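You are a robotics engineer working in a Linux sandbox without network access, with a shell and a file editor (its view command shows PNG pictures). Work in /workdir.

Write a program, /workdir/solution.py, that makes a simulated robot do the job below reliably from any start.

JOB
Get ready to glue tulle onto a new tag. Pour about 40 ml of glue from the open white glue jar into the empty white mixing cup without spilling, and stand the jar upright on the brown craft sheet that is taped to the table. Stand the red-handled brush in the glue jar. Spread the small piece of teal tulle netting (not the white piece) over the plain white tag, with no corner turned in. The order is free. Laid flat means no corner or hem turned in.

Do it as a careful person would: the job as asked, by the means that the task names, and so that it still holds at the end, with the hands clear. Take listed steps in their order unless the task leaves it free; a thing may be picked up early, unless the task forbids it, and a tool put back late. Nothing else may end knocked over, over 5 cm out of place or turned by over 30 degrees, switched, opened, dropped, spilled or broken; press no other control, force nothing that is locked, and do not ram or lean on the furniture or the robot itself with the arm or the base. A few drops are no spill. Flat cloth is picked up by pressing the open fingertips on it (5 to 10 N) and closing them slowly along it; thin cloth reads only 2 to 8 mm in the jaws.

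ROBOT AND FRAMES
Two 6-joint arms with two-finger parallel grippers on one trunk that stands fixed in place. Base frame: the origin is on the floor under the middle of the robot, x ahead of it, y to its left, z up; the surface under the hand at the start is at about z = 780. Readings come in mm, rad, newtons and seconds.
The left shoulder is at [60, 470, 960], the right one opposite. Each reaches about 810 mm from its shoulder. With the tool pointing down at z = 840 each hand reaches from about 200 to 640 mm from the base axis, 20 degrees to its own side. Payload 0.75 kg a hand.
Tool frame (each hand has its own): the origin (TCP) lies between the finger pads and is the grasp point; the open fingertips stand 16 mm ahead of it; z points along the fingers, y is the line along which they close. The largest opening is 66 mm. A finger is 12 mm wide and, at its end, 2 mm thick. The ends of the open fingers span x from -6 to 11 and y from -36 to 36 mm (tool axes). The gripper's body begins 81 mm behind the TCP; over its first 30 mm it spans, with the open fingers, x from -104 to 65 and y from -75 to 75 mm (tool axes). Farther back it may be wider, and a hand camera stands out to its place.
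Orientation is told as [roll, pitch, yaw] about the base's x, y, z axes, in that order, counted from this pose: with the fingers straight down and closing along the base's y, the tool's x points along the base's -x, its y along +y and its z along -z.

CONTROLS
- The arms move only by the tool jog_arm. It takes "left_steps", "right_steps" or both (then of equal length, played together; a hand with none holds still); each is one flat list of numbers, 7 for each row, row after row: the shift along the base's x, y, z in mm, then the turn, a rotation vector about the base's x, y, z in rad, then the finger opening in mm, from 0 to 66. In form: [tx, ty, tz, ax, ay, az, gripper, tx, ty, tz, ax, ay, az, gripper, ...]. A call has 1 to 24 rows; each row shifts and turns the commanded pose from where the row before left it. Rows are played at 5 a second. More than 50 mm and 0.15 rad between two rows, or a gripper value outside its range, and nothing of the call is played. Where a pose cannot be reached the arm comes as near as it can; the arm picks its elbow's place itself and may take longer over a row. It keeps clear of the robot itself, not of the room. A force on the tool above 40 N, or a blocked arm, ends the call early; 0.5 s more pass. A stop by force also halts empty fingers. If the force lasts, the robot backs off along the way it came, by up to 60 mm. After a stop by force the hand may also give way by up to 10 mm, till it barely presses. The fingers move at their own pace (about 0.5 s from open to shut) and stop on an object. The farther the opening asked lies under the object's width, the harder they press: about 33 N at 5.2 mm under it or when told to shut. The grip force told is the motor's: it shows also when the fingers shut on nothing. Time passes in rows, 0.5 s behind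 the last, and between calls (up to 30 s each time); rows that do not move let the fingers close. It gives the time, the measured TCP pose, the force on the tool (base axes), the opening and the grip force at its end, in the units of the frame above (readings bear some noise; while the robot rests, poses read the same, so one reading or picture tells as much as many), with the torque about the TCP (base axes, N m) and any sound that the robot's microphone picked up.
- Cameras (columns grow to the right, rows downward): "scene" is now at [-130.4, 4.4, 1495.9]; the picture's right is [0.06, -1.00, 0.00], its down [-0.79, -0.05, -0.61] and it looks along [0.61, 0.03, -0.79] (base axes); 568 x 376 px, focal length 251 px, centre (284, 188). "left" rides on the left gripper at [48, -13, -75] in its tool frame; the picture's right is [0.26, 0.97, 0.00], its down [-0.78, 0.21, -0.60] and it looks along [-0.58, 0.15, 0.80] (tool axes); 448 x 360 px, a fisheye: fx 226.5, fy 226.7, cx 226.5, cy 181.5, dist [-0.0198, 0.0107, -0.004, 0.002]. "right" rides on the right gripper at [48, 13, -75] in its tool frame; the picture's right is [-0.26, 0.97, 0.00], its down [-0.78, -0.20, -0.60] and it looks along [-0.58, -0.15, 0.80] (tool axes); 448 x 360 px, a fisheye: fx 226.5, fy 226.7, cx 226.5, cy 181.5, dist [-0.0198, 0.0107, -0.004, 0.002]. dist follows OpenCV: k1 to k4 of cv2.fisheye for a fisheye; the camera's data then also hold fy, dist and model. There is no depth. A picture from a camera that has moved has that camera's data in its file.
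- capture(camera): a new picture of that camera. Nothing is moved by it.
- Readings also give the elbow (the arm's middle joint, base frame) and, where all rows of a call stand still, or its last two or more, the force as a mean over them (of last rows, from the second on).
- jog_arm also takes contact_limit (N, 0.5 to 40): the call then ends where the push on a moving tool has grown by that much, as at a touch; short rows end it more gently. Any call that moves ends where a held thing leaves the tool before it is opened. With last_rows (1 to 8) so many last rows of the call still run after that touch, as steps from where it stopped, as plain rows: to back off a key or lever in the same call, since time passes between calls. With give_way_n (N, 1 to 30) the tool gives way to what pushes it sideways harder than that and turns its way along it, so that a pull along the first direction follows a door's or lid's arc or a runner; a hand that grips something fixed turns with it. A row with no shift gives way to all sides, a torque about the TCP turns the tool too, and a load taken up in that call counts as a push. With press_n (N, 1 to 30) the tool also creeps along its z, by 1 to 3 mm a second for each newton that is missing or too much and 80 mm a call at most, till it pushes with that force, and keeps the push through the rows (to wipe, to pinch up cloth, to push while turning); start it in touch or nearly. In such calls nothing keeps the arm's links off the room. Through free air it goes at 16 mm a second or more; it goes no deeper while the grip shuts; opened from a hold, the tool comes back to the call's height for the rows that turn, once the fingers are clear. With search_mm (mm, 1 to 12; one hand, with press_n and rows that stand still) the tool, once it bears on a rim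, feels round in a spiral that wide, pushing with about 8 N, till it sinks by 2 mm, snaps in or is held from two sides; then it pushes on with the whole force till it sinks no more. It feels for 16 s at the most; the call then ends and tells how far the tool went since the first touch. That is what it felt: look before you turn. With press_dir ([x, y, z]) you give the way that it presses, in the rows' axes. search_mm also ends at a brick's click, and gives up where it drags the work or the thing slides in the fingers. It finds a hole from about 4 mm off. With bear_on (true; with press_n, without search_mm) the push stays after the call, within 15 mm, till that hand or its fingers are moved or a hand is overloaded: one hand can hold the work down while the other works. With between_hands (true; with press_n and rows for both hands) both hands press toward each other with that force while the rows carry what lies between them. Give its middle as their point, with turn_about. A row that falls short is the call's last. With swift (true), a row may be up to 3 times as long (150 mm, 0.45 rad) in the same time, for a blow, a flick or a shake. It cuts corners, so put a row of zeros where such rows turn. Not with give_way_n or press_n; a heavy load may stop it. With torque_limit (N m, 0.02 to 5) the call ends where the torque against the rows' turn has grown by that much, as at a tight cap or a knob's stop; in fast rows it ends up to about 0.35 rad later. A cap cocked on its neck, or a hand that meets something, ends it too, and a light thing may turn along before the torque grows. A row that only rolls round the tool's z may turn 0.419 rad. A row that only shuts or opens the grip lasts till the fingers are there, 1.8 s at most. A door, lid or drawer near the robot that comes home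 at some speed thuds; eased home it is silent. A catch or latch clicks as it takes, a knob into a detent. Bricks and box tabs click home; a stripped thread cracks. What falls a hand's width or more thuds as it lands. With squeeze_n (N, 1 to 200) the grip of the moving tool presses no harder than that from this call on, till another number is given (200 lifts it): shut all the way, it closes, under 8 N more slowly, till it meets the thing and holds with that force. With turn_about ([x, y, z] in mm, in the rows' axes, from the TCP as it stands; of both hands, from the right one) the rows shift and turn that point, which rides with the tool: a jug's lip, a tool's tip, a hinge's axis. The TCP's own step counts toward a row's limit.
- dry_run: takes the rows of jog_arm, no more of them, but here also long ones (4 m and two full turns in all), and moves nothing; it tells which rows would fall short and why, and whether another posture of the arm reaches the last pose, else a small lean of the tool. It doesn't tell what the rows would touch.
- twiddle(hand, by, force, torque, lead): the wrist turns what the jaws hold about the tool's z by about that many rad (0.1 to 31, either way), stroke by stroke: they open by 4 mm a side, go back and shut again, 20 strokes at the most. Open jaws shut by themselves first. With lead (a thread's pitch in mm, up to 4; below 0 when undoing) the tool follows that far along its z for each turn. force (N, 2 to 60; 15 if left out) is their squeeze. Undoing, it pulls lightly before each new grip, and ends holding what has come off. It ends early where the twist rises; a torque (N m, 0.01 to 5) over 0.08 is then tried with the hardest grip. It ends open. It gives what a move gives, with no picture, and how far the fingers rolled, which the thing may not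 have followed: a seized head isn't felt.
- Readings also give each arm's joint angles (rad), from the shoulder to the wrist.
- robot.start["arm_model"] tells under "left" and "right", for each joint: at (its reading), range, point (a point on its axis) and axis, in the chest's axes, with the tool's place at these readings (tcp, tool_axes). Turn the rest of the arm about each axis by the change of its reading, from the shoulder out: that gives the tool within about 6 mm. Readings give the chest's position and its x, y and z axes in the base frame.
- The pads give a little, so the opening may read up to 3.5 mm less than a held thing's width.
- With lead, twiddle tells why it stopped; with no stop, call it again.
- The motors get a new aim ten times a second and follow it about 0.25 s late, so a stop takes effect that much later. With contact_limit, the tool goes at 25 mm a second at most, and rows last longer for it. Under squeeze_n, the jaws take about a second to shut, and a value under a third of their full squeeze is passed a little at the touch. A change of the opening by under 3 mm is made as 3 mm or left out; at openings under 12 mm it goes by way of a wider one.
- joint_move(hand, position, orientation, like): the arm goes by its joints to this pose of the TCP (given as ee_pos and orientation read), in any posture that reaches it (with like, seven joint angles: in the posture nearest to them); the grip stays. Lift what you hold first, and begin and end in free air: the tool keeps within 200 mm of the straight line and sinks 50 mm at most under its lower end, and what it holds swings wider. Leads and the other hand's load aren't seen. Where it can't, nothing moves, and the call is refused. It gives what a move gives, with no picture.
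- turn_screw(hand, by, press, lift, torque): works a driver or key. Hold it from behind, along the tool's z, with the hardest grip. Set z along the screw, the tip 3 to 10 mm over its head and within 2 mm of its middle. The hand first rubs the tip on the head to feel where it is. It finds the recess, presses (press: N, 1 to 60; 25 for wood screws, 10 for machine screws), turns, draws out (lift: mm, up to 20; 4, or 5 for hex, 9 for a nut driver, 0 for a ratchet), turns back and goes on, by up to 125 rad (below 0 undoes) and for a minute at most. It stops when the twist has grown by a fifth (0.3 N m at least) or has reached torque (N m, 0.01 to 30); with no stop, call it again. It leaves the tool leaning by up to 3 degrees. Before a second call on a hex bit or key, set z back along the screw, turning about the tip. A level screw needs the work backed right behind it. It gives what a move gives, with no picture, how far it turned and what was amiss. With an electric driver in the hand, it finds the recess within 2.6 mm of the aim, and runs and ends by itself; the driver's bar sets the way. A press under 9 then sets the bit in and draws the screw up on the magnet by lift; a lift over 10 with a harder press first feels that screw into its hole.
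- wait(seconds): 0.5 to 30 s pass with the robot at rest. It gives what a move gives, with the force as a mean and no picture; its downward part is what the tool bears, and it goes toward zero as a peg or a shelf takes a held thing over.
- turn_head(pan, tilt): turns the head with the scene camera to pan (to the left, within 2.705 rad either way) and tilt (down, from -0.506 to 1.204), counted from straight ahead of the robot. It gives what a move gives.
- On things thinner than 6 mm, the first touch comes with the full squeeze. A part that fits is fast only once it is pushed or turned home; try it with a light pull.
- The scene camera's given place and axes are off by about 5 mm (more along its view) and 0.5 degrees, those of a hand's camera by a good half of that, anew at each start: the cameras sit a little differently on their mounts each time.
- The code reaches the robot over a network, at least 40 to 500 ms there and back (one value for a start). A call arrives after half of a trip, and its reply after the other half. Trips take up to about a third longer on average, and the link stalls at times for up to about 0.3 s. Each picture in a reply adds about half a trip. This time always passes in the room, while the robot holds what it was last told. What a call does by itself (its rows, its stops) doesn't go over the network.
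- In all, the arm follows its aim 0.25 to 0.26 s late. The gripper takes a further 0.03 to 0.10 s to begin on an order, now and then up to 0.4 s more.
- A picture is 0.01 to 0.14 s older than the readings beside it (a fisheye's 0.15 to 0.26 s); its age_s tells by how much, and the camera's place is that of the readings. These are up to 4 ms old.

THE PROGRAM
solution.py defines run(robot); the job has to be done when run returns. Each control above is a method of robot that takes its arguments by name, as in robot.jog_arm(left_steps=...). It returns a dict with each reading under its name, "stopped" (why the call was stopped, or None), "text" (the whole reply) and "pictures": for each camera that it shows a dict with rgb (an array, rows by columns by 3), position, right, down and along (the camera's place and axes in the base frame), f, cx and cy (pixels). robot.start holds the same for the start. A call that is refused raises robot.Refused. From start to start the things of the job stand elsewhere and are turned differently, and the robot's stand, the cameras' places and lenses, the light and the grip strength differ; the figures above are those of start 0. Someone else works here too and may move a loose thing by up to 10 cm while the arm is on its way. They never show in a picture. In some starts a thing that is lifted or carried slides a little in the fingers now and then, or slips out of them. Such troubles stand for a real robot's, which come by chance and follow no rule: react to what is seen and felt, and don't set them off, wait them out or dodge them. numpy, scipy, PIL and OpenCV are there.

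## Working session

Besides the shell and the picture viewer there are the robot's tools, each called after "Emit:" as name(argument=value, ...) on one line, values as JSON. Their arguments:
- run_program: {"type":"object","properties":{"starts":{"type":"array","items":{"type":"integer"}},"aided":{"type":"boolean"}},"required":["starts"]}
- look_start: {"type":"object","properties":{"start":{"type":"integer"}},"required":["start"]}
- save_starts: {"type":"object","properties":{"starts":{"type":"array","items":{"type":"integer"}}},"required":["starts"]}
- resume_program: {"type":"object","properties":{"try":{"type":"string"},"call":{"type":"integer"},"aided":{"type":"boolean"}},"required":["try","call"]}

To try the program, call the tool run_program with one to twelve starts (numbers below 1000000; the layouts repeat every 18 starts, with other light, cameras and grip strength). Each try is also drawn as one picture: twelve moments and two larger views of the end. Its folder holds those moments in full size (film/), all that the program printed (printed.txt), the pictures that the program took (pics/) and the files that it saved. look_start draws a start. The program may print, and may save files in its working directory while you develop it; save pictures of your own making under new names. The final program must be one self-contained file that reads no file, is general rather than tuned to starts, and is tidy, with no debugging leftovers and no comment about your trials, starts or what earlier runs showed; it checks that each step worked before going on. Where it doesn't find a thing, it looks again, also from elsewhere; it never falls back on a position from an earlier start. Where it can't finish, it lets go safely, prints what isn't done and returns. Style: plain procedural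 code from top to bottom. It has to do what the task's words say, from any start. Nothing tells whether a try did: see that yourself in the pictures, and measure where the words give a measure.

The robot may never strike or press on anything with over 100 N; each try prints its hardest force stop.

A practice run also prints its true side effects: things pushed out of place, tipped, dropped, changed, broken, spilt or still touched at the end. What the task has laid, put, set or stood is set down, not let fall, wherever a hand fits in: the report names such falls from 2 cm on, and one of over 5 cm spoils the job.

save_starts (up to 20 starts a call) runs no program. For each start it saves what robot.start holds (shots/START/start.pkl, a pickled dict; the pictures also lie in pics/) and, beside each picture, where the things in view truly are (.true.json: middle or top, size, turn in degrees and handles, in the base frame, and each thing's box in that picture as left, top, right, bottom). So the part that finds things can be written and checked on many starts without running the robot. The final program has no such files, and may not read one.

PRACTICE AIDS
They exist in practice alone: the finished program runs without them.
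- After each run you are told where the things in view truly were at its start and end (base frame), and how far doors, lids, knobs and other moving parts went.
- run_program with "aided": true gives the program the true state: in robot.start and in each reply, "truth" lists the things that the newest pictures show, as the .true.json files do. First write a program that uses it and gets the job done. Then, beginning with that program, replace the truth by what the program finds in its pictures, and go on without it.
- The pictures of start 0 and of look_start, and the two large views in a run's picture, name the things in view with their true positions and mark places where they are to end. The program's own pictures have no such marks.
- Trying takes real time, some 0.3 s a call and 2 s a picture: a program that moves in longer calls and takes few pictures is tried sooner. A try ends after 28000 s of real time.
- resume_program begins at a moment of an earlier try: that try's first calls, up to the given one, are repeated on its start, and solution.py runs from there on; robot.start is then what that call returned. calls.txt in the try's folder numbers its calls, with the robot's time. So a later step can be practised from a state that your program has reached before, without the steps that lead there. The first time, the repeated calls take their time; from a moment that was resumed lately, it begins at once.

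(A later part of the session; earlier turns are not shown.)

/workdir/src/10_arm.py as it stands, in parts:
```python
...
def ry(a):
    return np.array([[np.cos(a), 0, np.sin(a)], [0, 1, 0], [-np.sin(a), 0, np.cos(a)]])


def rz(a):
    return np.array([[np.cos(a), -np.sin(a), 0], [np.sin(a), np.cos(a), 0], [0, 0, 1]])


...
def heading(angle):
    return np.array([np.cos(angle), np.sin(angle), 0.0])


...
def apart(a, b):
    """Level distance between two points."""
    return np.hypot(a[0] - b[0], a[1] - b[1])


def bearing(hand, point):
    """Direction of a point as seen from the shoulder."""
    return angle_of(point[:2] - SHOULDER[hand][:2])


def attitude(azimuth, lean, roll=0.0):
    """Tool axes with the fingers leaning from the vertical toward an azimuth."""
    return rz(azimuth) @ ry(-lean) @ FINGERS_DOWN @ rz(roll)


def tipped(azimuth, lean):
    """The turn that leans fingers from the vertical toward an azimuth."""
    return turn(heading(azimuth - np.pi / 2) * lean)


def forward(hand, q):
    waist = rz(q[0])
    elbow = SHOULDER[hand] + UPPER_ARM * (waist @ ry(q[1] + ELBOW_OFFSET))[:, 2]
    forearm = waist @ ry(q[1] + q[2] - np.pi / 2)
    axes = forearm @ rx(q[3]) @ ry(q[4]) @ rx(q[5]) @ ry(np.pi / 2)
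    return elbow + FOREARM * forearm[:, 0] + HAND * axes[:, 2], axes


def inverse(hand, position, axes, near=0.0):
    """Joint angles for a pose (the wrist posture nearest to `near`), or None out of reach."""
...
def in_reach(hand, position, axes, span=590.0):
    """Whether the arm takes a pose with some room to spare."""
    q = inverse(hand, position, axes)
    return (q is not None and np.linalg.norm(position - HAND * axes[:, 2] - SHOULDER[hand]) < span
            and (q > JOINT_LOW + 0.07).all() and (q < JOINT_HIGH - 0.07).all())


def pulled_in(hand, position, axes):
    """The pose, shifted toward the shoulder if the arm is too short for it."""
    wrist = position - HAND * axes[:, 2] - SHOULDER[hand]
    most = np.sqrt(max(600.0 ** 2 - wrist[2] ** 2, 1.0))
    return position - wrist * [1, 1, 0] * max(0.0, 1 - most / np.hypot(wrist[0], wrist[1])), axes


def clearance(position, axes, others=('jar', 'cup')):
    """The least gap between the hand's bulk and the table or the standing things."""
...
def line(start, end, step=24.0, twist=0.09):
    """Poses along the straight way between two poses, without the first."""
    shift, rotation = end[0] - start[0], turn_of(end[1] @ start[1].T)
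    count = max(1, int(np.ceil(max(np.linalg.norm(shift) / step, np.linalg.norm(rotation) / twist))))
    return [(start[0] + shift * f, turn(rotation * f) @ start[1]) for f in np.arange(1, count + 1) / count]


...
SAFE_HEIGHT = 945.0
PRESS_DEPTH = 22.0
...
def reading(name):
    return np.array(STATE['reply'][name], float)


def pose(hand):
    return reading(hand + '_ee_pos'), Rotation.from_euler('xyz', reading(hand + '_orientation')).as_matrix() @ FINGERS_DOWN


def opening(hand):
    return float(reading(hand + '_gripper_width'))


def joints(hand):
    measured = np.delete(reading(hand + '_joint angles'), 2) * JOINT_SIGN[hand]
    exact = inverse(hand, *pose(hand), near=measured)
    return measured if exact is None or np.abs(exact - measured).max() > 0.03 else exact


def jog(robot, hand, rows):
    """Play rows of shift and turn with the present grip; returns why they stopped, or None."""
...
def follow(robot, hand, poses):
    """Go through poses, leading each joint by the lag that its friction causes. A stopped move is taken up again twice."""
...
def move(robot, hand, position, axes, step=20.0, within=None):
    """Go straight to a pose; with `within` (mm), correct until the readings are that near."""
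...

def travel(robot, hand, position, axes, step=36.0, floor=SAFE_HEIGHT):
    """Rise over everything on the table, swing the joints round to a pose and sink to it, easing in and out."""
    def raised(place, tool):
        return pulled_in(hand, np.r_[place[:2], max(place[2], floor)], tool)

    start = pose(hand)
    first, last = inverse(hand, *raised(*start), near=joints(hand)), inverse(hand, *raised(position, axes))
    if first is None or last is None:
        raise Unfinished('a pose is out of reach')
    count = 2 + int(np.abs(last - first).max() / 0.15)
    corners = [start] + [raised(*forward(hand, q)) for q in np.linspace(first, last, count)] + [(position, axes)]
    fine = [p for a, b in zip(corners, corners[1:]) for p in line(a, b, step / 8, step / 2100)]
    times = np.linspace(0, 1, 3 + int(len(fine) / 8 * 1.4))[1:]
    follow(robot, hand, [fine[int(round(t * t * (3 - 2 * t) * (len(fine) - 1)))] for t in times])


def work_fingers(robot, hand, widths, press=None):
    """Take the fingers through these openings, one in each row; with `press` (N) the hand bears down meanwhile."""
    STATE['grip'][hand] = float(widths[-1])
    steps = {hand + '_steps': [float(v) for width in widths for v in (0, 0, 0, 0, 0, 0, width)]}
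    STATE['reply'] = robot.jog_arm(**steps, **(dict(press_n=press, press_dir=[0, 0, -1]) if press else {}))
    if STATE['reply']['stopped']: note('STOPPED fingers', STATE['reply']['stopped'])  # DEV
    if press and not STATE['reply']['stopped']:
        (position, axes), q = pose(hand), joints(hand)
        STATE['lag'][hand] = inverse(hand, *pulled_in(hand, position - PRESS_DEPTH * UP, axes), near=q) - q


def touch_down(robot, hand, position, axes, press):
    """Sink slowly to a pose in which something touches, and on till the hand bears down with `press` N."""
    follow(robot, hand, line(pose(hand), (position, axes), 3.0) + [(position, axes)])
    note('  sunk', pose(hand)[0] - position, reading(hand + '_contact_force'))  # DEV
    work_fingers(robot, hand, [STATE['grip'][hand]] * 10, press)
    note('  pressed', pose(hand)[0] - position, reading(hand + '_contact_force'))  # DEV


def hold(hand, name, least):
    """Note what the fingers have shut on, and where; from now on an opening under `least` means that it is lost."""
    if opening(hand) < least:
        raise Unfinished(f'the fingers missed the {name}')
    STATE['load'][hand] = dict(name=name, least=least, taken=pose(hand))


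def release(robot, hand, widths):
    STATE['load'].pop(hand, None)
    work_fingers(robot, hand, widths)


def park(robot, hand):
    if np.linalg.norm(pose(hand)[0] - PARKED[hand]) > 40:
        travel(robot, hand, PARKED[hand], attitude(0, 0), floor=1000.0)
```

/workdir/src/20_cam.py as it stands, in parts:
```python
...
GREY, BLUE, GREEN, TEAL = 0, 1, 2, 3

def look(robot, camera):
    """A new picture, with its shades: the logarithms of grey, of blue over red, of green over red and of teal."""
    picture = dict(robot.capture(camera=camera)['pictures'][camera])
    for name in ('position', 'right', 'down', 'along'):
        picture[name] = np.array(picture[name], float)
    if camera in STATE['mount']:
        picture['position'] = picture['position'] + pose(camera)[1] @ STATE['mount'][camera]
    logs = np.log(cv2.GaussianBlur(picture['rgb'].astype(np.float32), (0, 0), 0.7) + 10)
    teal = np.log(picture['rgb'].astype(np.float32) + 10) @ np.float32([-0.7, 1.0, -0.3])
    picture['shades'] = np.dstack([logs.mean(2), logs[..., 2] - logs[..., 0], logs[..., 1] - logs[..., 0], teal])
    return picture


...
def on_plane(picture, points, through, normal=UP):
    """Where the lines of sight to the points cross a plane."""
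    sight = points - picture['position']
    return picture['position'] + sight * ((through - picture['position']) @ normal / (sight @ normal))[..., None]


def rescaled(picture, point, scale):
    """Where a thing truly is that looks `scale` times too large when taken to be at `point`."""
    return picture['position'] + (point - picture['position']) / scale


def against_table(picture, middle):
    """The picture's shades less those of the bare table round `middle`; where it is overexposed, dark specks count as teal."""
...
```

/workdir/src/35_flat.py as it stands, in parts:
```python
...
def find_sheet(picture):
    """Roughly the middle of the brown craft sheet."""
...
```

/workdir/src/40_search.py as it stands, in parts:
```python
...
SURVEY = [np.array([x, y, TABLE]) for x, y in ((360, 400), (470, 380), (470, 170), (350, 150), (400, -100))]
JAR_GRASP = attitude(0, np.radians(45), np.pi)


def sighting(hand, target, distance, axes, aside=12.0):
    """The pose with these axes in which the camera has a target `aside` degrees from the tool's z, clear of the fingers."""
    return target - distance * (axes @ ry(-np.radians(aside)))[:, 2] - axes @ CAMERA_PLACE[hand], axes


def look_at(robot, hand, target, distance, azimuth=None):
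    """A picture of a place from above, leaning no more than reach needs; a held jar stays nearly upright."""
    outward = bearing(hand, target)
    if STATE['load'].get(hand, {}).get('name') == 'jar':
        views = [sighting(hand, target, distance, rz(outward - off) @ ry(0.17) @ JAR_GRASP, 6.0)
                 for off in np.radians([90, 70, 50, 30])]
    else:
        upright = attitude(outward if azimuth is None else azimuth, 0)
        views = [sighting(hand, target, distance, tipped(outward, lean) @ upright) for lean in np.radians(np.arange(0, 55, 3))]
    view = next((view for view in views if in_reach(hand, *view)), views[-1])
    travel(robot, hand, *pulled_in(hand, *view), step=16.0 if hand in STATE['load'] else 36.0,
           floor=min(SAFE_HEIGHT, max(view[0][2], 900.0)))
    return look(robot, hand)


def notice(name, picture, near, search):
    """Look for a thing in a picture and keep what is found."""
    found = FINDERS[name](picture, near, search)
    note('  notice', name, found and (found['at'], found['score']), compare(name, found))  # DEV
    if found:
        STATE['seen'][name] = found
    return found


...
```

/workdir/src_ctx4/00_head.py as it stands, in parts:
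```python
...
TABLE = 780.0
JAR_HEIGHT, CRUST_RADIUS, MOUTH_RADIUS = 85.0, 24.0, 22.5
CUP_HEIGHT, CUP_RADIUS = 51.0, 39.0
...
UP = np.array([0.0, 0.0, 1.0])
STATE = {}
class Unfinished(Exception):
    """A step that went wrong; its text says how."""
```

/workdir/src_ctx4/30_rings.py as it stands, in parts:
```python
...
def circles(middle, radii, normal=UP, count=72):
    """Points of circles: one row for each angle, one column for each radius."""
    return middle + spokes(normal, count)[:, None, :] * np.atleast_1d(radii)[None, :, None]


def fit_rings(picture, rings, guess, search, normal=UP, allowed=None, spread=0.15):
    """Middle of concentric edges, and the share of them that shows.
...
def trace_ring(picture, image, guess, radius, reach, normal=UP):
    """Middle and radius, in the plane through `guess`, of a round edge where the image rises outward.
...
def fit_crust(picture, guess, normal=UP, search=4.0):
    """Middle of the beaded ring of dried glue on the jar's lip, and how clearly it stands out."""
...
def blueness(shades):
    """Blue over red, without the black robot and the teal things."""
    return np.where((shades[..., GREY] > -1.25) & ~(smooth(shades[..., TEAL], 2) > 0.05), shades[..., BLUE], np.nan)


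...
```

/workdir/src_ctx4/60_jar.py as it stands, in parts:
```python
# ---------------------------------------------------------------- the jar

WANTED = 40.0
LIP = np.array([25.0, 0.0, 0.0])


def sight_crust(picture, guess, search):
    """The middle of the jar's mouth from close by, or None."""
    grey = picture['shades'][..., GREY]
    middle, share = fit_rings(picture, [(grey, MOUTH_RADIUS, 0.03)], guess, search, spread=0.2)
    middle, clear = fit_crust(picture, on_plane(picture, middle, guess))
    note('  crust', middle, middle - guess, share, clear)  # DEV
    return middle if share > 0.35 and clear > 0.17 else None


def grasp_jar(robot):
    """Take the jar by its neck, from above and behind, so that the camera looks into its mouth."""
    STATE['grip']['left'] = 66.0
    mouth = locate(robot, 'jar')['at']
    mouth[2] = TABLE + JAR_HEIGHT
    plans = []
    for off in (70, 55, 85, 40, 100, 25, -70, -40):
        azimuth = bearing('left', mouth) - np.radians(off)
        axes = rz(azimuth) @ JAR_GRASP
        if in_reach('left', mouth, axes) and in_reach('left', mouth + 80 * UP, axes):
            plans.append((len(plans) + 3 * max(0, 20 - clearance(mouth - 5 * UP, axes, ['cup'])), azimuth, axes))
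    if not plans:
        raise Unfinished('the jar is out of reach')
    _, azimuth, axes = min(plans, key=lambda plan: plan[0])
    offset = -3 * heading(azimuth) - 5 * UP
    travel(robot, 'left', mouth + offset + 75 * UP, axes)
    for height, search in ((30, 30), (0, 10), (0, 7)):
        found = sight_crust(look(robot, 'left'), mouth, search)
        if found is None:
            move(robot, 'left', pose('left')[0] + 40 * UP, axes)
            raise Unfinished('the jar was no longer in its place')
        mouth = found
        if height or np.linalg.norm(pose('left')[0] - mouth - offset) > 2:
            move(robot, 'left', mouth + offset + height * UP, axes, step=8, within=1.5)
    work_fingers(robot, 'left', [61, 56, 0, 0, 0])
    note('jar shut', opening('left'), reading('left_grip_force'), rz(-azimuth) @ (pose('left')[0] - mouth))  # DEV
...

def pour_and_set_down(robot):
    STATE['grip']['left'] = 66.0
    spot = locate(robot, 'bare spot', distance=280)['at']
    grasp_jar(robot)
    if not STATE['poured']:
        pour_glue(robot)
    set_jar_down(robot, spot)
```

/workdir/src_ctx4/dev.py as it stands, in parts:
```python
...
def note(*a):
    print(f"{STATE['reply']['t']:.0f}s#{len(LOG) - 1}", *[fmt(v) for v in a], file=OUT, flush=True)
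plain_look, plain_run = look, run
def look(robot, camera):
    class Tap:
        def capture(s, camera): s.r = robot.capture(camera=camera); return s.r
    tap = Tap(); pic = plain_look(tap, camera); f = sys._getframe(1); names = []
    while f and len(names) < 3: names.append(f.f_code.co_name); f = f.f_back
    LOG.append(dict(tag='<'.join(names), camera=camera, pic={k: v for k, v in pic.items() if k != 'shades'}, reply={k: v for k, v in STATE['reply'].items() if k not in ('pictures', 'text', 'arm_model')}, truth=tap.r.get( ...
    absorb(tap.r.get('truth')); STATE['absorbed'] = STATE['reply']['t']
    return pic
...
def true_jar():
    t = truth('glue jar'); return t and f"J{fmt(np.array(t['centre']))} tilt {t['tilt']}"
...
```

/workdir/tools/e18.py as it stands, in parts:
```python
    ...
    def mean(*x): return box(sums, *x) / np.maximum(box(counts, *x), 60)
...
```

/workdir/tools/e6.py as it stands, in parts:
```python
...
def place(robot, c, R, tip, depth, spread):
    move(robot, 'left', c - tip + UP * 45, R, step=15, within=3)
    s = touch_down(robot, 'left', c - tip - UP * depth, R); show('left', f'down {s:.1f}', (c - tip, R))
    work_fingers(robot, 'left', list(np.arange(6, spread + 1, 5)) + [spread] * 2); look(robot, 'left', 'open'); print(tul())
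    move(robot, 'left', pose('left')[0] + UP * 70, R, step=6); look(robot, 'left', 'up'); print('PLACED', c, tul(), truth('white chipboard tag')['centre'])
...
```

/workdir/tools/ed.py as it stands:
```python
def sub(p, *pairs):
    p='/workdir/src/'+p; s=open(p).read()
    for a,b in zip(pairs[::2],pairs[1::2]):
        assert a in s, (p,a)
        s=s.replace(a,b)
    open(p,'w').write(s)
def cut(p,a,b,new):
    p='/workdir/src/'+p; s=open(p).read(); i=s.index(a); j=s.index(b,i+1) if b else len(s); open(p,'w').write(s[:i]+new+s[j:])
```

```bash
cd /workdir && python3 - <<'E'
exec(open('tools/ed.py').read())
cut('10_arm.py','def travel(','def work_fingers(','''def glide(robot, hand, corners, step):
    """Go from where the hand is through some poses, easing in and out."""
    fine = [p for a, b in zip([pose(hand)] + corners, corners) for p in line(a, b, step / 8, step / 2100)]
    times = np.linspace(0, 1, 3 + int(len(fine) / 8 * 1.4))[1:]
    follow(robot, hand, [fine[int(round(t * t * (3 - 2 * t) * (len(fine) - 1)))] for t in times])


def travel(robot, hand, position, axes, step=36.0, floor=SAFE_HEIGHT):
    """Rise over everything on the table, swing the joints round to a pose and sink to it."""
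    def raised(place, tool):
        return pulled_in(hand, np.r_[place[:2], max(place[2], floor)], tool, 590.0)

    first, last = inverse(hand, *raised(*pose(hand)), near=joints(hand)), inverse(hand, *raised(position, axes))
    if first is None or last is None:
        raise Unfinished('a pose is out of reach')
    swing = np.linspace(first, last, 2 + int(np.abs(last - first).max() / 0.15))
    glide(robot, hand, [raised(*forward(hand, q)) for q in swing] + [(position, axes)], step)


''')
sub('10_arm.py',"def pulled_in(hand, position, axes):","def pulled_in(hand, position, axes, span=600.0):","max(600.0 ** 2 -","max(span ** 2 -",
"def hold(hand",'''def ease_off(robot, hand):
    """Take back most of the push that a press has left."""
    jog(robot, hand, [np.r_[0, 0, PRESS_DEPTH / 4, 0, 0, 0]] * 3)
    STATE['lag'][hand] = STATE['lag'][hand] / 4


def hold(hand''')
cut('40_search.py','def look_at(','def notice(','''def look_at(robot, hand, target, distance, azimuth=None):
    """A picture of a place from above, leaning no more than reach needs."""
    outward = bearing(hand, target)
    upright = attitude(outward if azimuth is None else azimuth, 0)
    views = [sighting(hand, target, distance, tipped(outward, lean) @ upright) for lean in np.radians(np.arange(0, 55, 3))]
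    view = next((view for view in views if in_reach(hand, *view, 585)), views[-1])
    travel(robot, hand, *pulled_in(hand, *view), floor=min(SAFE_HEIGHT, max(view[0][2], 900.0)))
    return look(robot, hand)


''')
sub('40_search.py',"JAR_GRASP = attitude(0, np.radians(45), np.pi)\n","")
sub('20_cam.py','''    """A new picture, with its shades: the logarithms of grey, of blue over red, of green over red and of teal."""
    picture = dict(robot.capture(camera=camera)['pictures'][camera])
''','''    """The least overexposed of a few new pictures, with its shades: log grey, blue over red, green over red and teal."""
    pictures = []
    while len(pictures) < tries and all(overexposed(picture) > 0.12 for picture in pictures):
        pictures.append(robot.capture(camera=camera)['pictures'][camera])
    picture = dict(min(pictures, key=overexposed))
''',"def look(robot, camera):",'''def overexposed(picture):
    return (picture['rgb'].max(2) > 250).mean()


def look(robot, camera, tries=3):''')
sub('dev.py',"def look(robot, camera):","def look(robot, camera, tries=3):","plain_look(tap, camera)","plain_look(tap, camera, tries)","for k in ('mouth',)}","for k in ('mouth', 'rim', 'tilt')}")
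open('src/60_jar.py','w').write('''# ---------------------------------------------------------------- the jar

JAR_GRASP = attitude(0, np.radians(45), np.pi)
LIP = np.array([25.0, 0.0, 0.0])
TILTS, LIP_BEHIND, LIP_ABOVE = (0, 15, 30, 45, 60, 75, 90), (80, 56, 28, 2, 2, 2, 2), (69, 70, 66, 55, 40, 29, 22)


def sight_crust(picture, guess, search):
    """The middle of the jar's mouth from close by, or None."""
    grey = picture['shades'][..., GREY]
    middle, share = fit_rings(picture, [(grey, MOUTH_RADIUS, 0.03)], guess, search, spread=0.2)
    middle, clear = fit_crust(picture, on_plane(picture, middle, guess))
    note('  crust', middle, middle - guess, share, clear)  # DEV
    return middle if share > 0.35 and clear > 0.17 else None


def grasp_jar(robot, mouth, side):
    """Take the jar by its neck, from above and aslant, so that the camera looks into its mouth.

    The fingers point to the left of the arm's line for a `side` of 1, to its right for -1.
    """
    plans = []
    for off in (70, 55, 85, 40, 100, 25, -40, -70):
        azimuth = bearing('left', mouth) + side * np.radians(off)
        axes = rz(azimuth) @ JAR_GRASP
        if in_reach('left', mouth, axes, 585) and in_reach('left', mouth + 75 * UP, axes):
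            plans.append((len(plans) + 3 * max(0, 20 - clearance(mouth - 5 * UP, axes, ['cup'])), azimuth, axes))
    if not plans:
        raise Unfinished('the jar is out of reach')
    _, azimuth, axes = min(plans, key=lambda plan: plan[0])
    offset = -1.5 * heading(azimuth) - 4.5 * UP
    travel(robot, 'left', mouth + offset + 75 * UP, axes)
    for height, search in ((30, 30), (0, 10), (0, 7)):
        mouth = sight_crust(look(robot, 'left'), mouth, search)
        if mouth is None:
            raise Unfinished('the jar was no longer in its place')
        if height or np.linalg.norm(pose('left')[0] - mouth - offset) > 2:
            move(robot, 'left', mouth + offset + height * UP, axes, step=8, within=1.5)
    work_fingers(robot, 'left', [61, 56, 0, 0, 0])
    note('jar shut', opening('left'), reading('left_grip_force'), rz(-azimuth) @ (pose('left')[0] - mouth))  # DEV
    hold('left', 'jar', 48.0)
    STATE['seen']['jar']['at'] = mouth
    STATE['mouth'] = pose('left')[1].T @ (mouth - pose('left')[0])


def jar_has_slid(picture):
    """See where the jar's mouth now sits in the fingers, and tell whether too little of the neck is left in them."""
    position, axes = pose('left')
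    middle, clear = fit_crust(picture, position + axes @ STATE['mouth'], axes @ JAR_GRASP.T @ UP)
    if clear > 0.15:
        STATE['mouth'] = axes.T @ (middle - position)
    ahead, _, above = JAR_GRASP @ STATE['mouth']
    note('  grip', JAR_GRASP @ STATE['mouth'], clear, opening('left'), true_jar())  # DEV
    return above < -3 or ahead > 11


def carry_jar(robot, position, axes):
    """Carry the upright jar straight to a pose, low over the table and higher where it passes the cup."""
    def lifted(place, tool):
        height = np.interp(apart(place, STATE['seen']['cup']['at']), [86, 102], [72, 35])
        return np.r_[place[:2], TABLE + JAR_HEIGHT + height - (tool @ STATE['mouth'])[2]], tool

    way = [pose('left')] + line(pose('left'), (position, axes), 8.0, 0.04)
    glide(robot, 'left', [lifted(*point) for point in way] + [(position, axes)], 16.0)


def pouring_pose(rim, azimuth, tilt):
    """The pose for a tilt (degrees): upright beside the cup at first, then with the lip low over the cup's middle."""
    jar = rz(azimuth) @ ry(np.radians(tilt))
    lip = rim + UP * np.interp(tilt, TILTS, LIP_ABOVE) - heading(azimuth) * np.interp(tilt, TILTS, LIP_BEHIND)
    return lip - jar @ LIP - jar @ JAR_GRASP @ STATE['mouth'], jar @ JAR_GRASP


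def tilt_jar(robot, rim, azimuth, tilt, rest=0):
    """Tilt the jar on or back to an angle, and rest for some rows."""
    tilts = np.linspace(STATE['tilt'], tilt, 2 + int(abs(tilt - STATE['tilt']) / 3.5))[1:]
    STATE['tilt'] = tilt
    follow(robot, 'left', [pouring_pose(rim, azimuth, angle) for angle in [*tilts] + [tilt] * rest])


def track_cup(picture, rim, search):
    """The cup's rim near where it was, of which the jar or the picture's edge may hide half; None if it has gone."""
    outward = -np.clip(blueness(against_table(picture, rim)), -0.03, 0.3)
    middle, _ = fit_rings(picture, [(outward, CUP_RADIUS, 0.01)], rim, search, spread=0.1)
    middle, radius, share = trace_ring(picture, outward, middle, CUP_RADIUS, 3)
    note('  rim', rescaled(picture, middle, radius / CUP_RADIUS) - rim, share)  # DEV
    return rescaled(picture, middle, radius / CUP_RADIUS) if share > 0.25 else None


def set_jar_down(robot, spot, side):
    """Stand the held jar on a place and see that it stands there."""
    mouth = np.r_[spot[:2], TABLE + JAR_HEIGHT]
    for off in np.radians([50, 40, 30, 20, 10]):
        axes = rz(bearing('left', spot) + side * off) @ ry(-0.04) @ JAR_GRASP
        if in_reach('left', mouth + 70 * UP, axes, 585):
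            break
    carry_jar(robot, mouth + 30 * UP - axes @ STATE['mouth'], axes)
    jar_has_slid(look(robot, 'left', 1))
    touch_down(robot, 'left', mouth + 4 * UP - axes @ STATE['mouth'], axes, 4)
    note('jar down', true_jar())  # DEV
    ease_off(robot, 'left')
    release(robot, 'left', [57, 62, 66, 66])
    mouth = pose('left')[0] + axes @ STATE['mouth']
    move(robot, 'left', pose('left')[0] + 60 * UP, axes, step=8)
    found = sight_crust(look(robot, 'left'), mouth, 20)
    STATE['seen']['jar'] = dict(at=mouth if found is None else found)
    note('JAR', true_jar())  # DEV
    if found is None:
        raise Unfinished("the jar doesn't stand where it was set down")


def choose_spot(robot):
    """Find a bare place on the craft sheet, on its side toward the left shoulder."""
    park(robot, 'left')
    for pan in (0.1, 0.35, -0.15):
        STATE['reply'] = robot.turn_head(pan=pan, tilt=0.8)
        middle = find_sheet(look(robot, 'scene'))
        if middle is not None:
            STATE['seen']['bare spot'] = dict(at=middle - 150 * heading(bearing('left', middle)))
            return


''')
sub('90_run.py',"pour_and_set_down","None")
E
cat > tools/pour_check.py <<'E'
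exec(open('/workdir/tools/lib.py').read())
rows=pickle.load(open('/workdir/tools/layouts.pkl','rb'))
STATE['mouth']=JAR_GRASP.T@np.array([2.,0,3.5])
rim=np.array([0,0,831.]); out=[]
ring=circles(rim,[39])[:,0]
for t in range(0,101,5):
    p,a=pouring_pose(rim,0,t); J=a@JAR_GRASP.T; m=p+a@STATE['mouth']
    body=np.vstack([circles(np.array([0,0,-z]),[r])[:,0] for z,r in [(0,28),(8,28),(17,28),(21,34)]+[(z,34) for z in range(25,86,4)]])@J.T+m
    bottom=np.vstack([circles(np.array([0,0,-85]),[r])[:,0] for r in (5,12,19,26)])@J.T+m; body=np.vstack([body,bottom])
    tips=np.array([[x,y,16] for x in(-1,9) for y in(-28,28)])@a.T+p
    out.append(f"{t}:{np.linalg.norm(body[:,None]-ring[None],axis=2).min():.0f}/{body[:,2].min()-780:.0f}/{np.linalg.norm(tips[:,None]-ring[None],axis=2).min():.0f}")
print('tilt: gap to rim / lowest point / fingertips',' '.join(out))
for s,T in rows.items():
    cup=np.r_[T['mixing cup']['centre'][:2],831.]; jar=np.r_[T['glue jar']['centre'][:2],865.]
    side=1 if bearing('left',jar)<bearing('left',cup) else -1; o=[]
    for sd in (side,-side):
        az=bearing('left',cup)+sd*np.pi/2; q=0.; qs=[]; ok=[]
        for t in range(0,101,5):
            P=pouring_pose(cup,az,t); q=inverse('left',*P,near=q); qs.append(q); ok.append(in_reach('left',*P))
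            if q is None: q=0.; qs.pop()
        qs=np.array(qs); a=pouring_pose(cup,az,0)[0]; L=np.linspace(jar,a,50)
        o.append(f"side {sd:2d} bad {[5*i for i,k in enumerate(ok) if not k]} dq {np.abs(np.diff(qs,axis=0)).max():.2f} way {apart(jar,a):.0f} near {min(apart(p,cup) for p in L):.0f}")
    print(s,' | '.join(o))
E
python3 tools/pour_check.py
```

```text
tilt: gap to rim / lowest point / fingertips 0:32/35/81 5:30/35/78 10:28/35/75 15:26/37/73 20:22/37/69 25:18/37/66 30:15/39/63 35:11/39/60 40:7/39/57 45:4/40/56 50:6/39/52 55:7/40/48 60:7/41/45 65:8/43/42 70:9/46/39 75:10/49/37 80:11/54/35 85:12/59/34 90:13/64/33 95:16/66/33 100:19/68/34
0 side  1 bad [] dq 0.13 way 173 near 93 | side -1 bad [] dq 0.13 way 198 near 81
1 side -1 bad [] dq 0.14 way 124 near 107 | side  1 bad [] dq 0.14 way 338 near 4
2 side -1 bad [] dq 0.09 way 57 near 107 | side  1 bad [] dq 0.09 way 217 near 28
3 side -1 bad [] dq 0.15 way 134 near 107 | side  1 bad [] dq 0.15 way 291 near 46
4 side  1 bad [] dq 0.14 way 167 near 104 | side -1 bad [] dq 0.14 way 240 near 72
5 side  1 bad [] dq 0.14 way 95 near 107 | side -1 bad [] dq 0.14 way 255 near 39
6 side  1 bad [] dq 0.13 way 102 near 102 | side -1 bad [] dq 0.13 way 209 near 50
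7 side -1 bad [] dq 0.13 way 55 near 107 | side  1 bad [] dq 0.13 way 251 near 19
8 side -1 bad [] dq 0.14 way 134 near 107 | side  1 bad [] dq 0.14 way 249 near 58
9 side -1 bad [] dq 0.14 way 124 near 107 | side  1 bad [] dq 0.14 way 238 near 56
10 side  1 bad [] dq 0.15 way 155 near 100 | side -1 bad [] dq 0.15 way 215 near 72
11 side  1 bad [] dq 0.18 way 171 near 94 | side -1 bad [] dq 0.18 way 201 near 80
12 side  1 bad [] dq 0.14 way 79 near 107 | side -1 bad [] dq 0.14 way 277 near 21
13 side -1 bad [] dq 0.15 way 145 near 99 | side  1 bad [] dq 0.15 way 208 near 69
14 side  1 bad [] dq 0.12 way 54 near 107 | side -1 bad [] dq 0.12 way 242 near 21
15 side -1 bad [] dq 0.11 way 77 near 107 | side  1 bad [] dq 0.11 way 260 near 28
16 side -1 bad [] dq 0.12 way 70 near 104 | side  1 bad [] dq 0.12 way 210 near 35
17 side -1 bad [] dq 0.12 way 128 near 107 | side  1 bad [] dq 0.12 way 268 near 50
```

```bash
cd /workdir; cat build.sh; wc -l src/*; cat src/00_head.py src/10_arm.py
```

```text
#!/bin/bash
# ./build.sh final -> clean solution.py ; ./build.sh [extra.py] -> with logging
cd /workdir
if [ "$1" = final ]; then cat src/[0-9]*.py | grep -v '# DEV$' > solution.py; else cat src/[0-9]*.py src/dev.py $1 > solution.py; fi
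python3 -m py_compile solution.py
   21 src/00_head.py
  259 src/10_arm.py
  121 src/20_cam.py
  153 src/30_rings.py
  124 src/35_flat.py
   62 src/40_search.py
  218 src/50_tulle.py
  122 src/60_jar.py
  152 src/70_brush.py
   35 src/90_run.py
   56 src/dev.py
 1323 total
"""Pour 40 ml of glue, stand the jar on the craft sheet with the brush in it, spread the tulle on the tag."""
from itertools import product

import cv2
import numpy as np
from scipy.ndimage import gaussian_filter1d
from scipy.optimize import least_squares
from scipy.spatial.transform import Rotation

TABLE = 780.0
JAR_HEIGHT, CRUST_RADIUS, MOUTH_RADIUS = 85.0, 24.0, 22.5
CUP_HEIGHT, CUP_RADIUS = 51.0, 39.0
CUP_DEPTH, CUP_FLOOR, CUP_FLARE = 49.0, 27.0, 0.22
UP = np.array([0.0, 0.0, 1.0])
STATE = {}


class Unfinished(Exception):
    """A step that went wrong; its text says how."""


# ---------------------------------------------------------------- arm geometry

SHOULDER = {'left': np.array([60.0, 470.0, 960.0]), 'right': np.array([60.0, -470.0, 960.0])}
JOINT_SIGN = {'left': np.array([-1, 1, 1, -1, 1, -1]), 'right': np.ones(6)}
UPPER_ARM, FOREARM, HAND = 305.9, 300.0, 199.8
ELBOW_OFFSET = np.arctan2(60.0, 300.0)
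JOINT_LOW = np.array([-3.054, -1.815, 0.035, -3.054, -1.833, -3.054])
JOINT_HIGH = np.array([3.054, 1.222, 3.107, 3.054, 2.199, 3.054])
JOINT_LAG = np.array([0.002, 0.012, 0.007, 0.001, 0.003, 0.003])
FINGERS_DOWN = np.diag([-1.0, 1.0, -1.0])
FINGERTIPS = np.array([4.0, 0.0, 16.0])
HAND_BALLS = np.array([[52, -13, -85, 32], [0, 25, -40, 22], [0, -25, -40, 22], [0, 45, -112, 34], [0, -45, -112, 34],
                       [-70, 0, -112, 38], [35, 0, -135, 35]], float)


def rx(a):
    return np.array([[1, 0, 0], [0, np.cos(a), -np.sin(a)], [0, np.sin(a), np.cos(a)]])


def ry(a):
    return np.array([[np.cos(a), 0, np.sin(a)], [0, 1, 0], [-np.sin(a), 0, np.cos(a)]])


def rz(a):
    return np.array([[np.cos(a), -np.sin(a), 0], [np.sin(a), np.cos(a), 0], [0, 0, 1]])


def turn(vector):
    return Rotation.from_rotvec(vector).as_matrix()


def turn_of(matrix):
    return Rotation.from_matrix(matrix).as_rotvec()


def unit(v):
    return np.asarray(v, float) / np.linalg.norm(v)


def heading(angle):
    return np.array([np.cos(angle), np.sin(angle), 0.0])


def angle_of(direction):
    return np.arctan2(direction[1], direction[0])


def apart(a, b):
    """Level distance between two points."""
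    return np.hypot(a[0] - b[0], a[1] - b[1])


def bearing(hand, point):
    """Direction of a point as seen from the shoulder."""
    return angle_of(point[:2] - SHOULDER[hand][:2])


def attitude(azimuth, lean, roll=0.0):
    """Tool axes with the fingers leaning from the vertical toward an azimuth."""
    return rz(azimuth) @ ry(-lean) @ FINGERS_DOWN @ rz(roll)


def tipped(azimuth, lean):
    """The turn that leans fingers from the vertical toward an azimuth."""
    return turn(heading(azimuth - np.pi / 2) * lean)


def forward(hand, q):
    waist = rz(q[0])
    elbow = SHOULDER[hand] + UPPER_ARM * (waist @ ry(q[1] + ELBOW_OFFSET))[:, 2]
    forearm = waist @ ry(q[1] + q[2] - np.pi / 2)
    axes = forearm @ rx(q[3]) @ ry(q[4]) @ rx(q[5]) @ ry(np.pi / 2)
    return elbow + FOREARM * forearm[:, 0] + HAND * axes[:, 2], axes


def inverse(hand, position, axes, near=0.0):
    """Joint angles for a pose (the wrist posture nearest to `near`), or None out of reach."""
    wrist = position - HAND * axes[:, 2] - SHOULDER[hand]
    span = np.linalg.norm(wrist)
    if not 60 < span < UPPER_ARM + FOREARM - 1:
        return None
    waist = np.arctan2(wrist[1], wrist[0])
    shoulder = (np.arctan2(np.hypot(wrist[0], wrist[1]), wrist[2]) - ELBOW_OFFSET
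                - np.arccos((UPPER_ARM ** 2 + span ** 2 - FOREARM ** 2) / (2 * UPPER_ARM * span)))
    elbow = ELBOW_OFFSET + np.arccos((span ** 2 - UPPER_ARM ** 2 - FOREARM ** 2) / (2 * UPPER_ARM * FOREARM))
    w = (rz(waist) @ ry(shoulder + elbow - np.pi / 2)).T @ axes @ ry(-np.pi / 2)
    postures = [np.array([waist, shoulder, elbow, np.arctan2(s * w[1, 0], -s * w[2, 0]),
                          s * np.arccos(np.clip(w[0, 0], -1, 1)), np.arctan2(s * w[0, 1], s * w[0, 2])])
                for s in (1, -1)]
    return min(postures, key=lambda q: np.abs(q - near).sum())


def in_reach(hand, position, axes, span=590.0):
    """Whether the arm takes a pose with some room to spare."""
    q = inverse(hand, position, axes)
    return (q is not None and np.linalg.norm(position - HAND * axes[:, 2] - SHOULDER[hand]) < span
            and (q > JOINT_LOW + 0.07).all() and (q < JOINT_HIGH - 0.07).all())


def pulled_in(hand, position, axes, span=600.0):
    """The pose, shifted toward the shoulder if the arm is too short for it."""
    wrist = position - HAND * axes[:, 2] - SHOULDER[hand]
    most = np.sqrt(max(span ** 2 - wrist[2] ** 2, 1.0))
    return position - wrist * [1, 1, 0] * max(0.0, 1 - most / np.hypot(wrist[0], wrist[1])), axes


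def clearance(position, axes, others=('jar', 'cup')):
    """The least gap between the hand's bulk and the table or the standing things."""
    middles, radii = position + HAND_BALLS[:, :3] @ axes.T, HAND_BALLS[:, 3]
    gaps = [middles[:, 2] - radii - TABLE + 15]
    for name, radius, height in (('jar', 34.0, JAR_HEIGHT), ('cup', CUP_RADIUS, CUP_HEIGHT)):
        if name in others and name in STATE['seen']:
            aside = np.linalg.norm((middles - STATE['seen'][name]['at'])[:, :2], axis=1) - radius
            gaps.append(np.hypot(np.maximum(aside, 0), np.maximum(middles[:, 2] - TABLE - height, 0)) - radii)
    return np.min(gaps)


def line(start, end, step=24.0, twist=0.09):
    """Poses along the straight way between two poses, without the first."""
    shift, rotation = end[0] - start[0], turn_of(end[1] @ start[1].T)
    count = max(1, int(np.ceil(max(np.linalg.norm(shift) / step, np.linalg.norm(rotation) / twist))))
    return [(start[0] + shift * f, turn(rotation * f) @ start[1]) for f in np.arange(1, count + 1) / count]


# ---------------------------------------------------------------- moving

SAFE_HEIGHT = 945.0
PRESS_DEPTH = 22.0
PARKED = {'left': np.array([300.0, 560.0, 1080.0]), 'right': np.array([300.0, -480.0, 1050.0])}


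def reading(name):
    return np.array(STATE['reply'][name], float)


def pose(hand):
    return reading(hand + '_ee_pos'), Rotation.from_euler('xyz', reading(hand + '_orientation')).as_matrix() @ FINGERS_DOWN


def opening(hand):
    return float(reading(hand + '_gripper_width'))


def joints(hand):
    measured = np.delete(reading(hand + '_joint angles'), 2) * JOINT_SIGN[hand]
    exact = inverse(hand, *pose(hand), near=measured)
    return measured if exact is None or np.abs(exact - measured).max() > 0.03 else exact


def jog(robot, hand, rows):
    """Play rows of shift and turn with the present grip; returns why they stopped, or None."""
    for first in range(0, len(rows), 24):
        steps = [float(v) for row in rows[first:first + 24] for v in (*row, STATE['grip'][hand])]
        STATE['reply'] = robot.jog_arm(**{hand + '_steps': steps})
        if STATE['reply']['stopped']: note('STOPPED', hand, STATE['reply']['stopped'], opening(hand))  # DEV
        load = STATE['load'].get(hand)
        if load and opening(hand) < load['least']:
            del STATE['load'][hand]
            raise Unfinished(f"the {load['name']} slipped out of the fingers")
        if STATE['reply']['stopped']:
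            break
    return STATE['reply']['stopped']


def follow(robot, hand, poses):
    """Go through poses, leading each joint by the lag that its friction causes. A stopped move is taken up again twice."""
    for _ in range(3):
        q, lag = joints(hand), STATE['lag'][hand]
        last, turning, rows = forward(hand, q + lag), q, []
        for aim in poses:
            q = inverse(hand, *pulled_in(hand, *aim), near=q)
            if q is None:
                raise Unfinished('a pose is out of reach')
            moving = np.abs(q - turning) > 0.002
            lag = np.where(moving, np.sign(q - turning) * JOINT_LAG, lag)
            turning = np.where(moving, q, turning)
            for row_end in line(last, forward(hand, q + lag), 48.0, 0.145):
                rows.append(np.r_[row_end[0] - last[0], turn_of(row_end[1] @ last[1].T)])
                last = row_end
        STATE['lag'][hand] = lag
        if not jog(robot, hand, rows):
            return
        STATE['lag'][hand], now = np.zeros(6), pose(hand)
        nearest = int(np.argmin([len(line(now, aim, 2.0, 0.01)) for aim in poses]))
        poses = line(now, poses[nearest], 10.0, 0.05) + poses[nearest + 1:]
    raise Unfinished(f"the {hand} arm was stopped: {STATE['reply']['stopped']}")


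def move(robot, hand, position, axes, step=20.0, within=None):
    """Go straight to a pose; with `within` (mm), correct until the readings are that near."""
    follow(robot, hand, line(pose(hand), (position, axes), step))
    for _ in range(4 if within else 0):
        now = pose(hand)
        if np.linalg.norm(now[0] - position) < within and np.linalg.norm(turn_of(now[1] @ axes.T)) < 0.02:
            break
        follow(robot, hand, line(now, (position, axes)))


def glide(robot, hand, corners, step):
    """Go from where the hand is through some poses, easing in and out."""
    fine = [p for a, b in zip([pose(hand)] + corners, corners) for p in line(a, b, step / 8, step / 2100)]
    times = np.linspace(0, 1, 3 + int(len(fine) / 8 * 1.4))[1:]
    follow(robot, hand, [fine[int(round(t * t * (3 - 2 * t) * (len(fine) - 1)))] for t in times])


def travel(robot, hand, position, axes, step=36.0, floor=SAFE_HEIGHT):
    """Rise over everything on the table, swing the joints round to a pose and sink to it."""
    def raised(place, tool):
        return pulled_in(hand, np.r_[place[:2], max(place[2], floor)], tool, 590.0)

    first, last = inverse(hand, *raised(*pose(hand)), near=joints(hand)), inverse(hand, *raised(position, axes))
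    if first is None or last is None:
        raise Unfinished('a pose is out of reach')
    swing = np.linspace(first, last, 2 + int(np.abs(last - first).max() / 0.15))
    glide(robot, hand, [raised(*forward(hand, q)) for q in swing] + [(position, axes)], step)


def work_fingers(robot, hand, widths, press=None):
    """Take the fingers through these openings, one in each row; with `press` (N) the hand bears down meanwhile."""
    STATE['grip'][hand] = float(widths[-1])
    steps = {hand + '_steps': [float(v) for width in widths for v in (0, 0, 0, 0, 0, 0, width)]}
    STATE['reply'] = robot.jog_arm(**steps, **(dict(press_n=press, press_dir=[0, 0, -1]) if press else {}))
    if STATE['reply']['stopped']: note('STOPPED fingers', STATE['reply']['stopped'])  # DEV
    if press and not STATE['reply']['stopped']:
        (position, axes), q = pose(hand), joints(hand)
        STATE['lag'][hand] = inverse(hand, *pulled_in(hand, position - PRESS_DEPTH * UP, axes), near=q) - q


def touch_down(robot, hand, position, axes, press):
    """Sink slowly to a pose in which something touches, and on till the hand bears down with `press` N."""
    follow(robot, hand, line(pose(hand), (position, axes), 3.0) + [(position, axes)])
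    note('  sunk', pose(hand)[0] - position, reading(hand + '_contact_force'))  # DEV
    work_fingers(robot, hand, [STATE['grip'][hand]] * 10, press)
    note('  pressed', pose(hand)[0] - position, reading(hand + '_contact_force'))  # DEV


def ease_off(robot, hand):
    """Take back most of the push that a press has left."""
    jog(robot, hand, [np.r_[0, 0, PRESS_DEPTH / 4, 0, 0, 0]] * 3)
    STATE['lag'][hand] = STATE['lag'][hand] / 4


def hold(hand, name, least):
    """Note what the fingers have shut on, and where; from now on an opening under `least` means that it is lost."""
    if opening(hand) < least:
        raise Unfinished(f'the fingers missed the {name}')
    STATE['load'][hand] = dict(name=name, least=least, taken=pose(hand))


def release(robot, hand, widths):
    STATE['load'].pop(hand, None)
    work_fingers(robot, hand, widths)


def park(robot, hand):
    if np.linalg.norm(pose(hand)[0] - PARKED[hand]) > 40:
        travel(robot, hand, PARKED[hand], attitude(0, 0), floor=1000.0)
```

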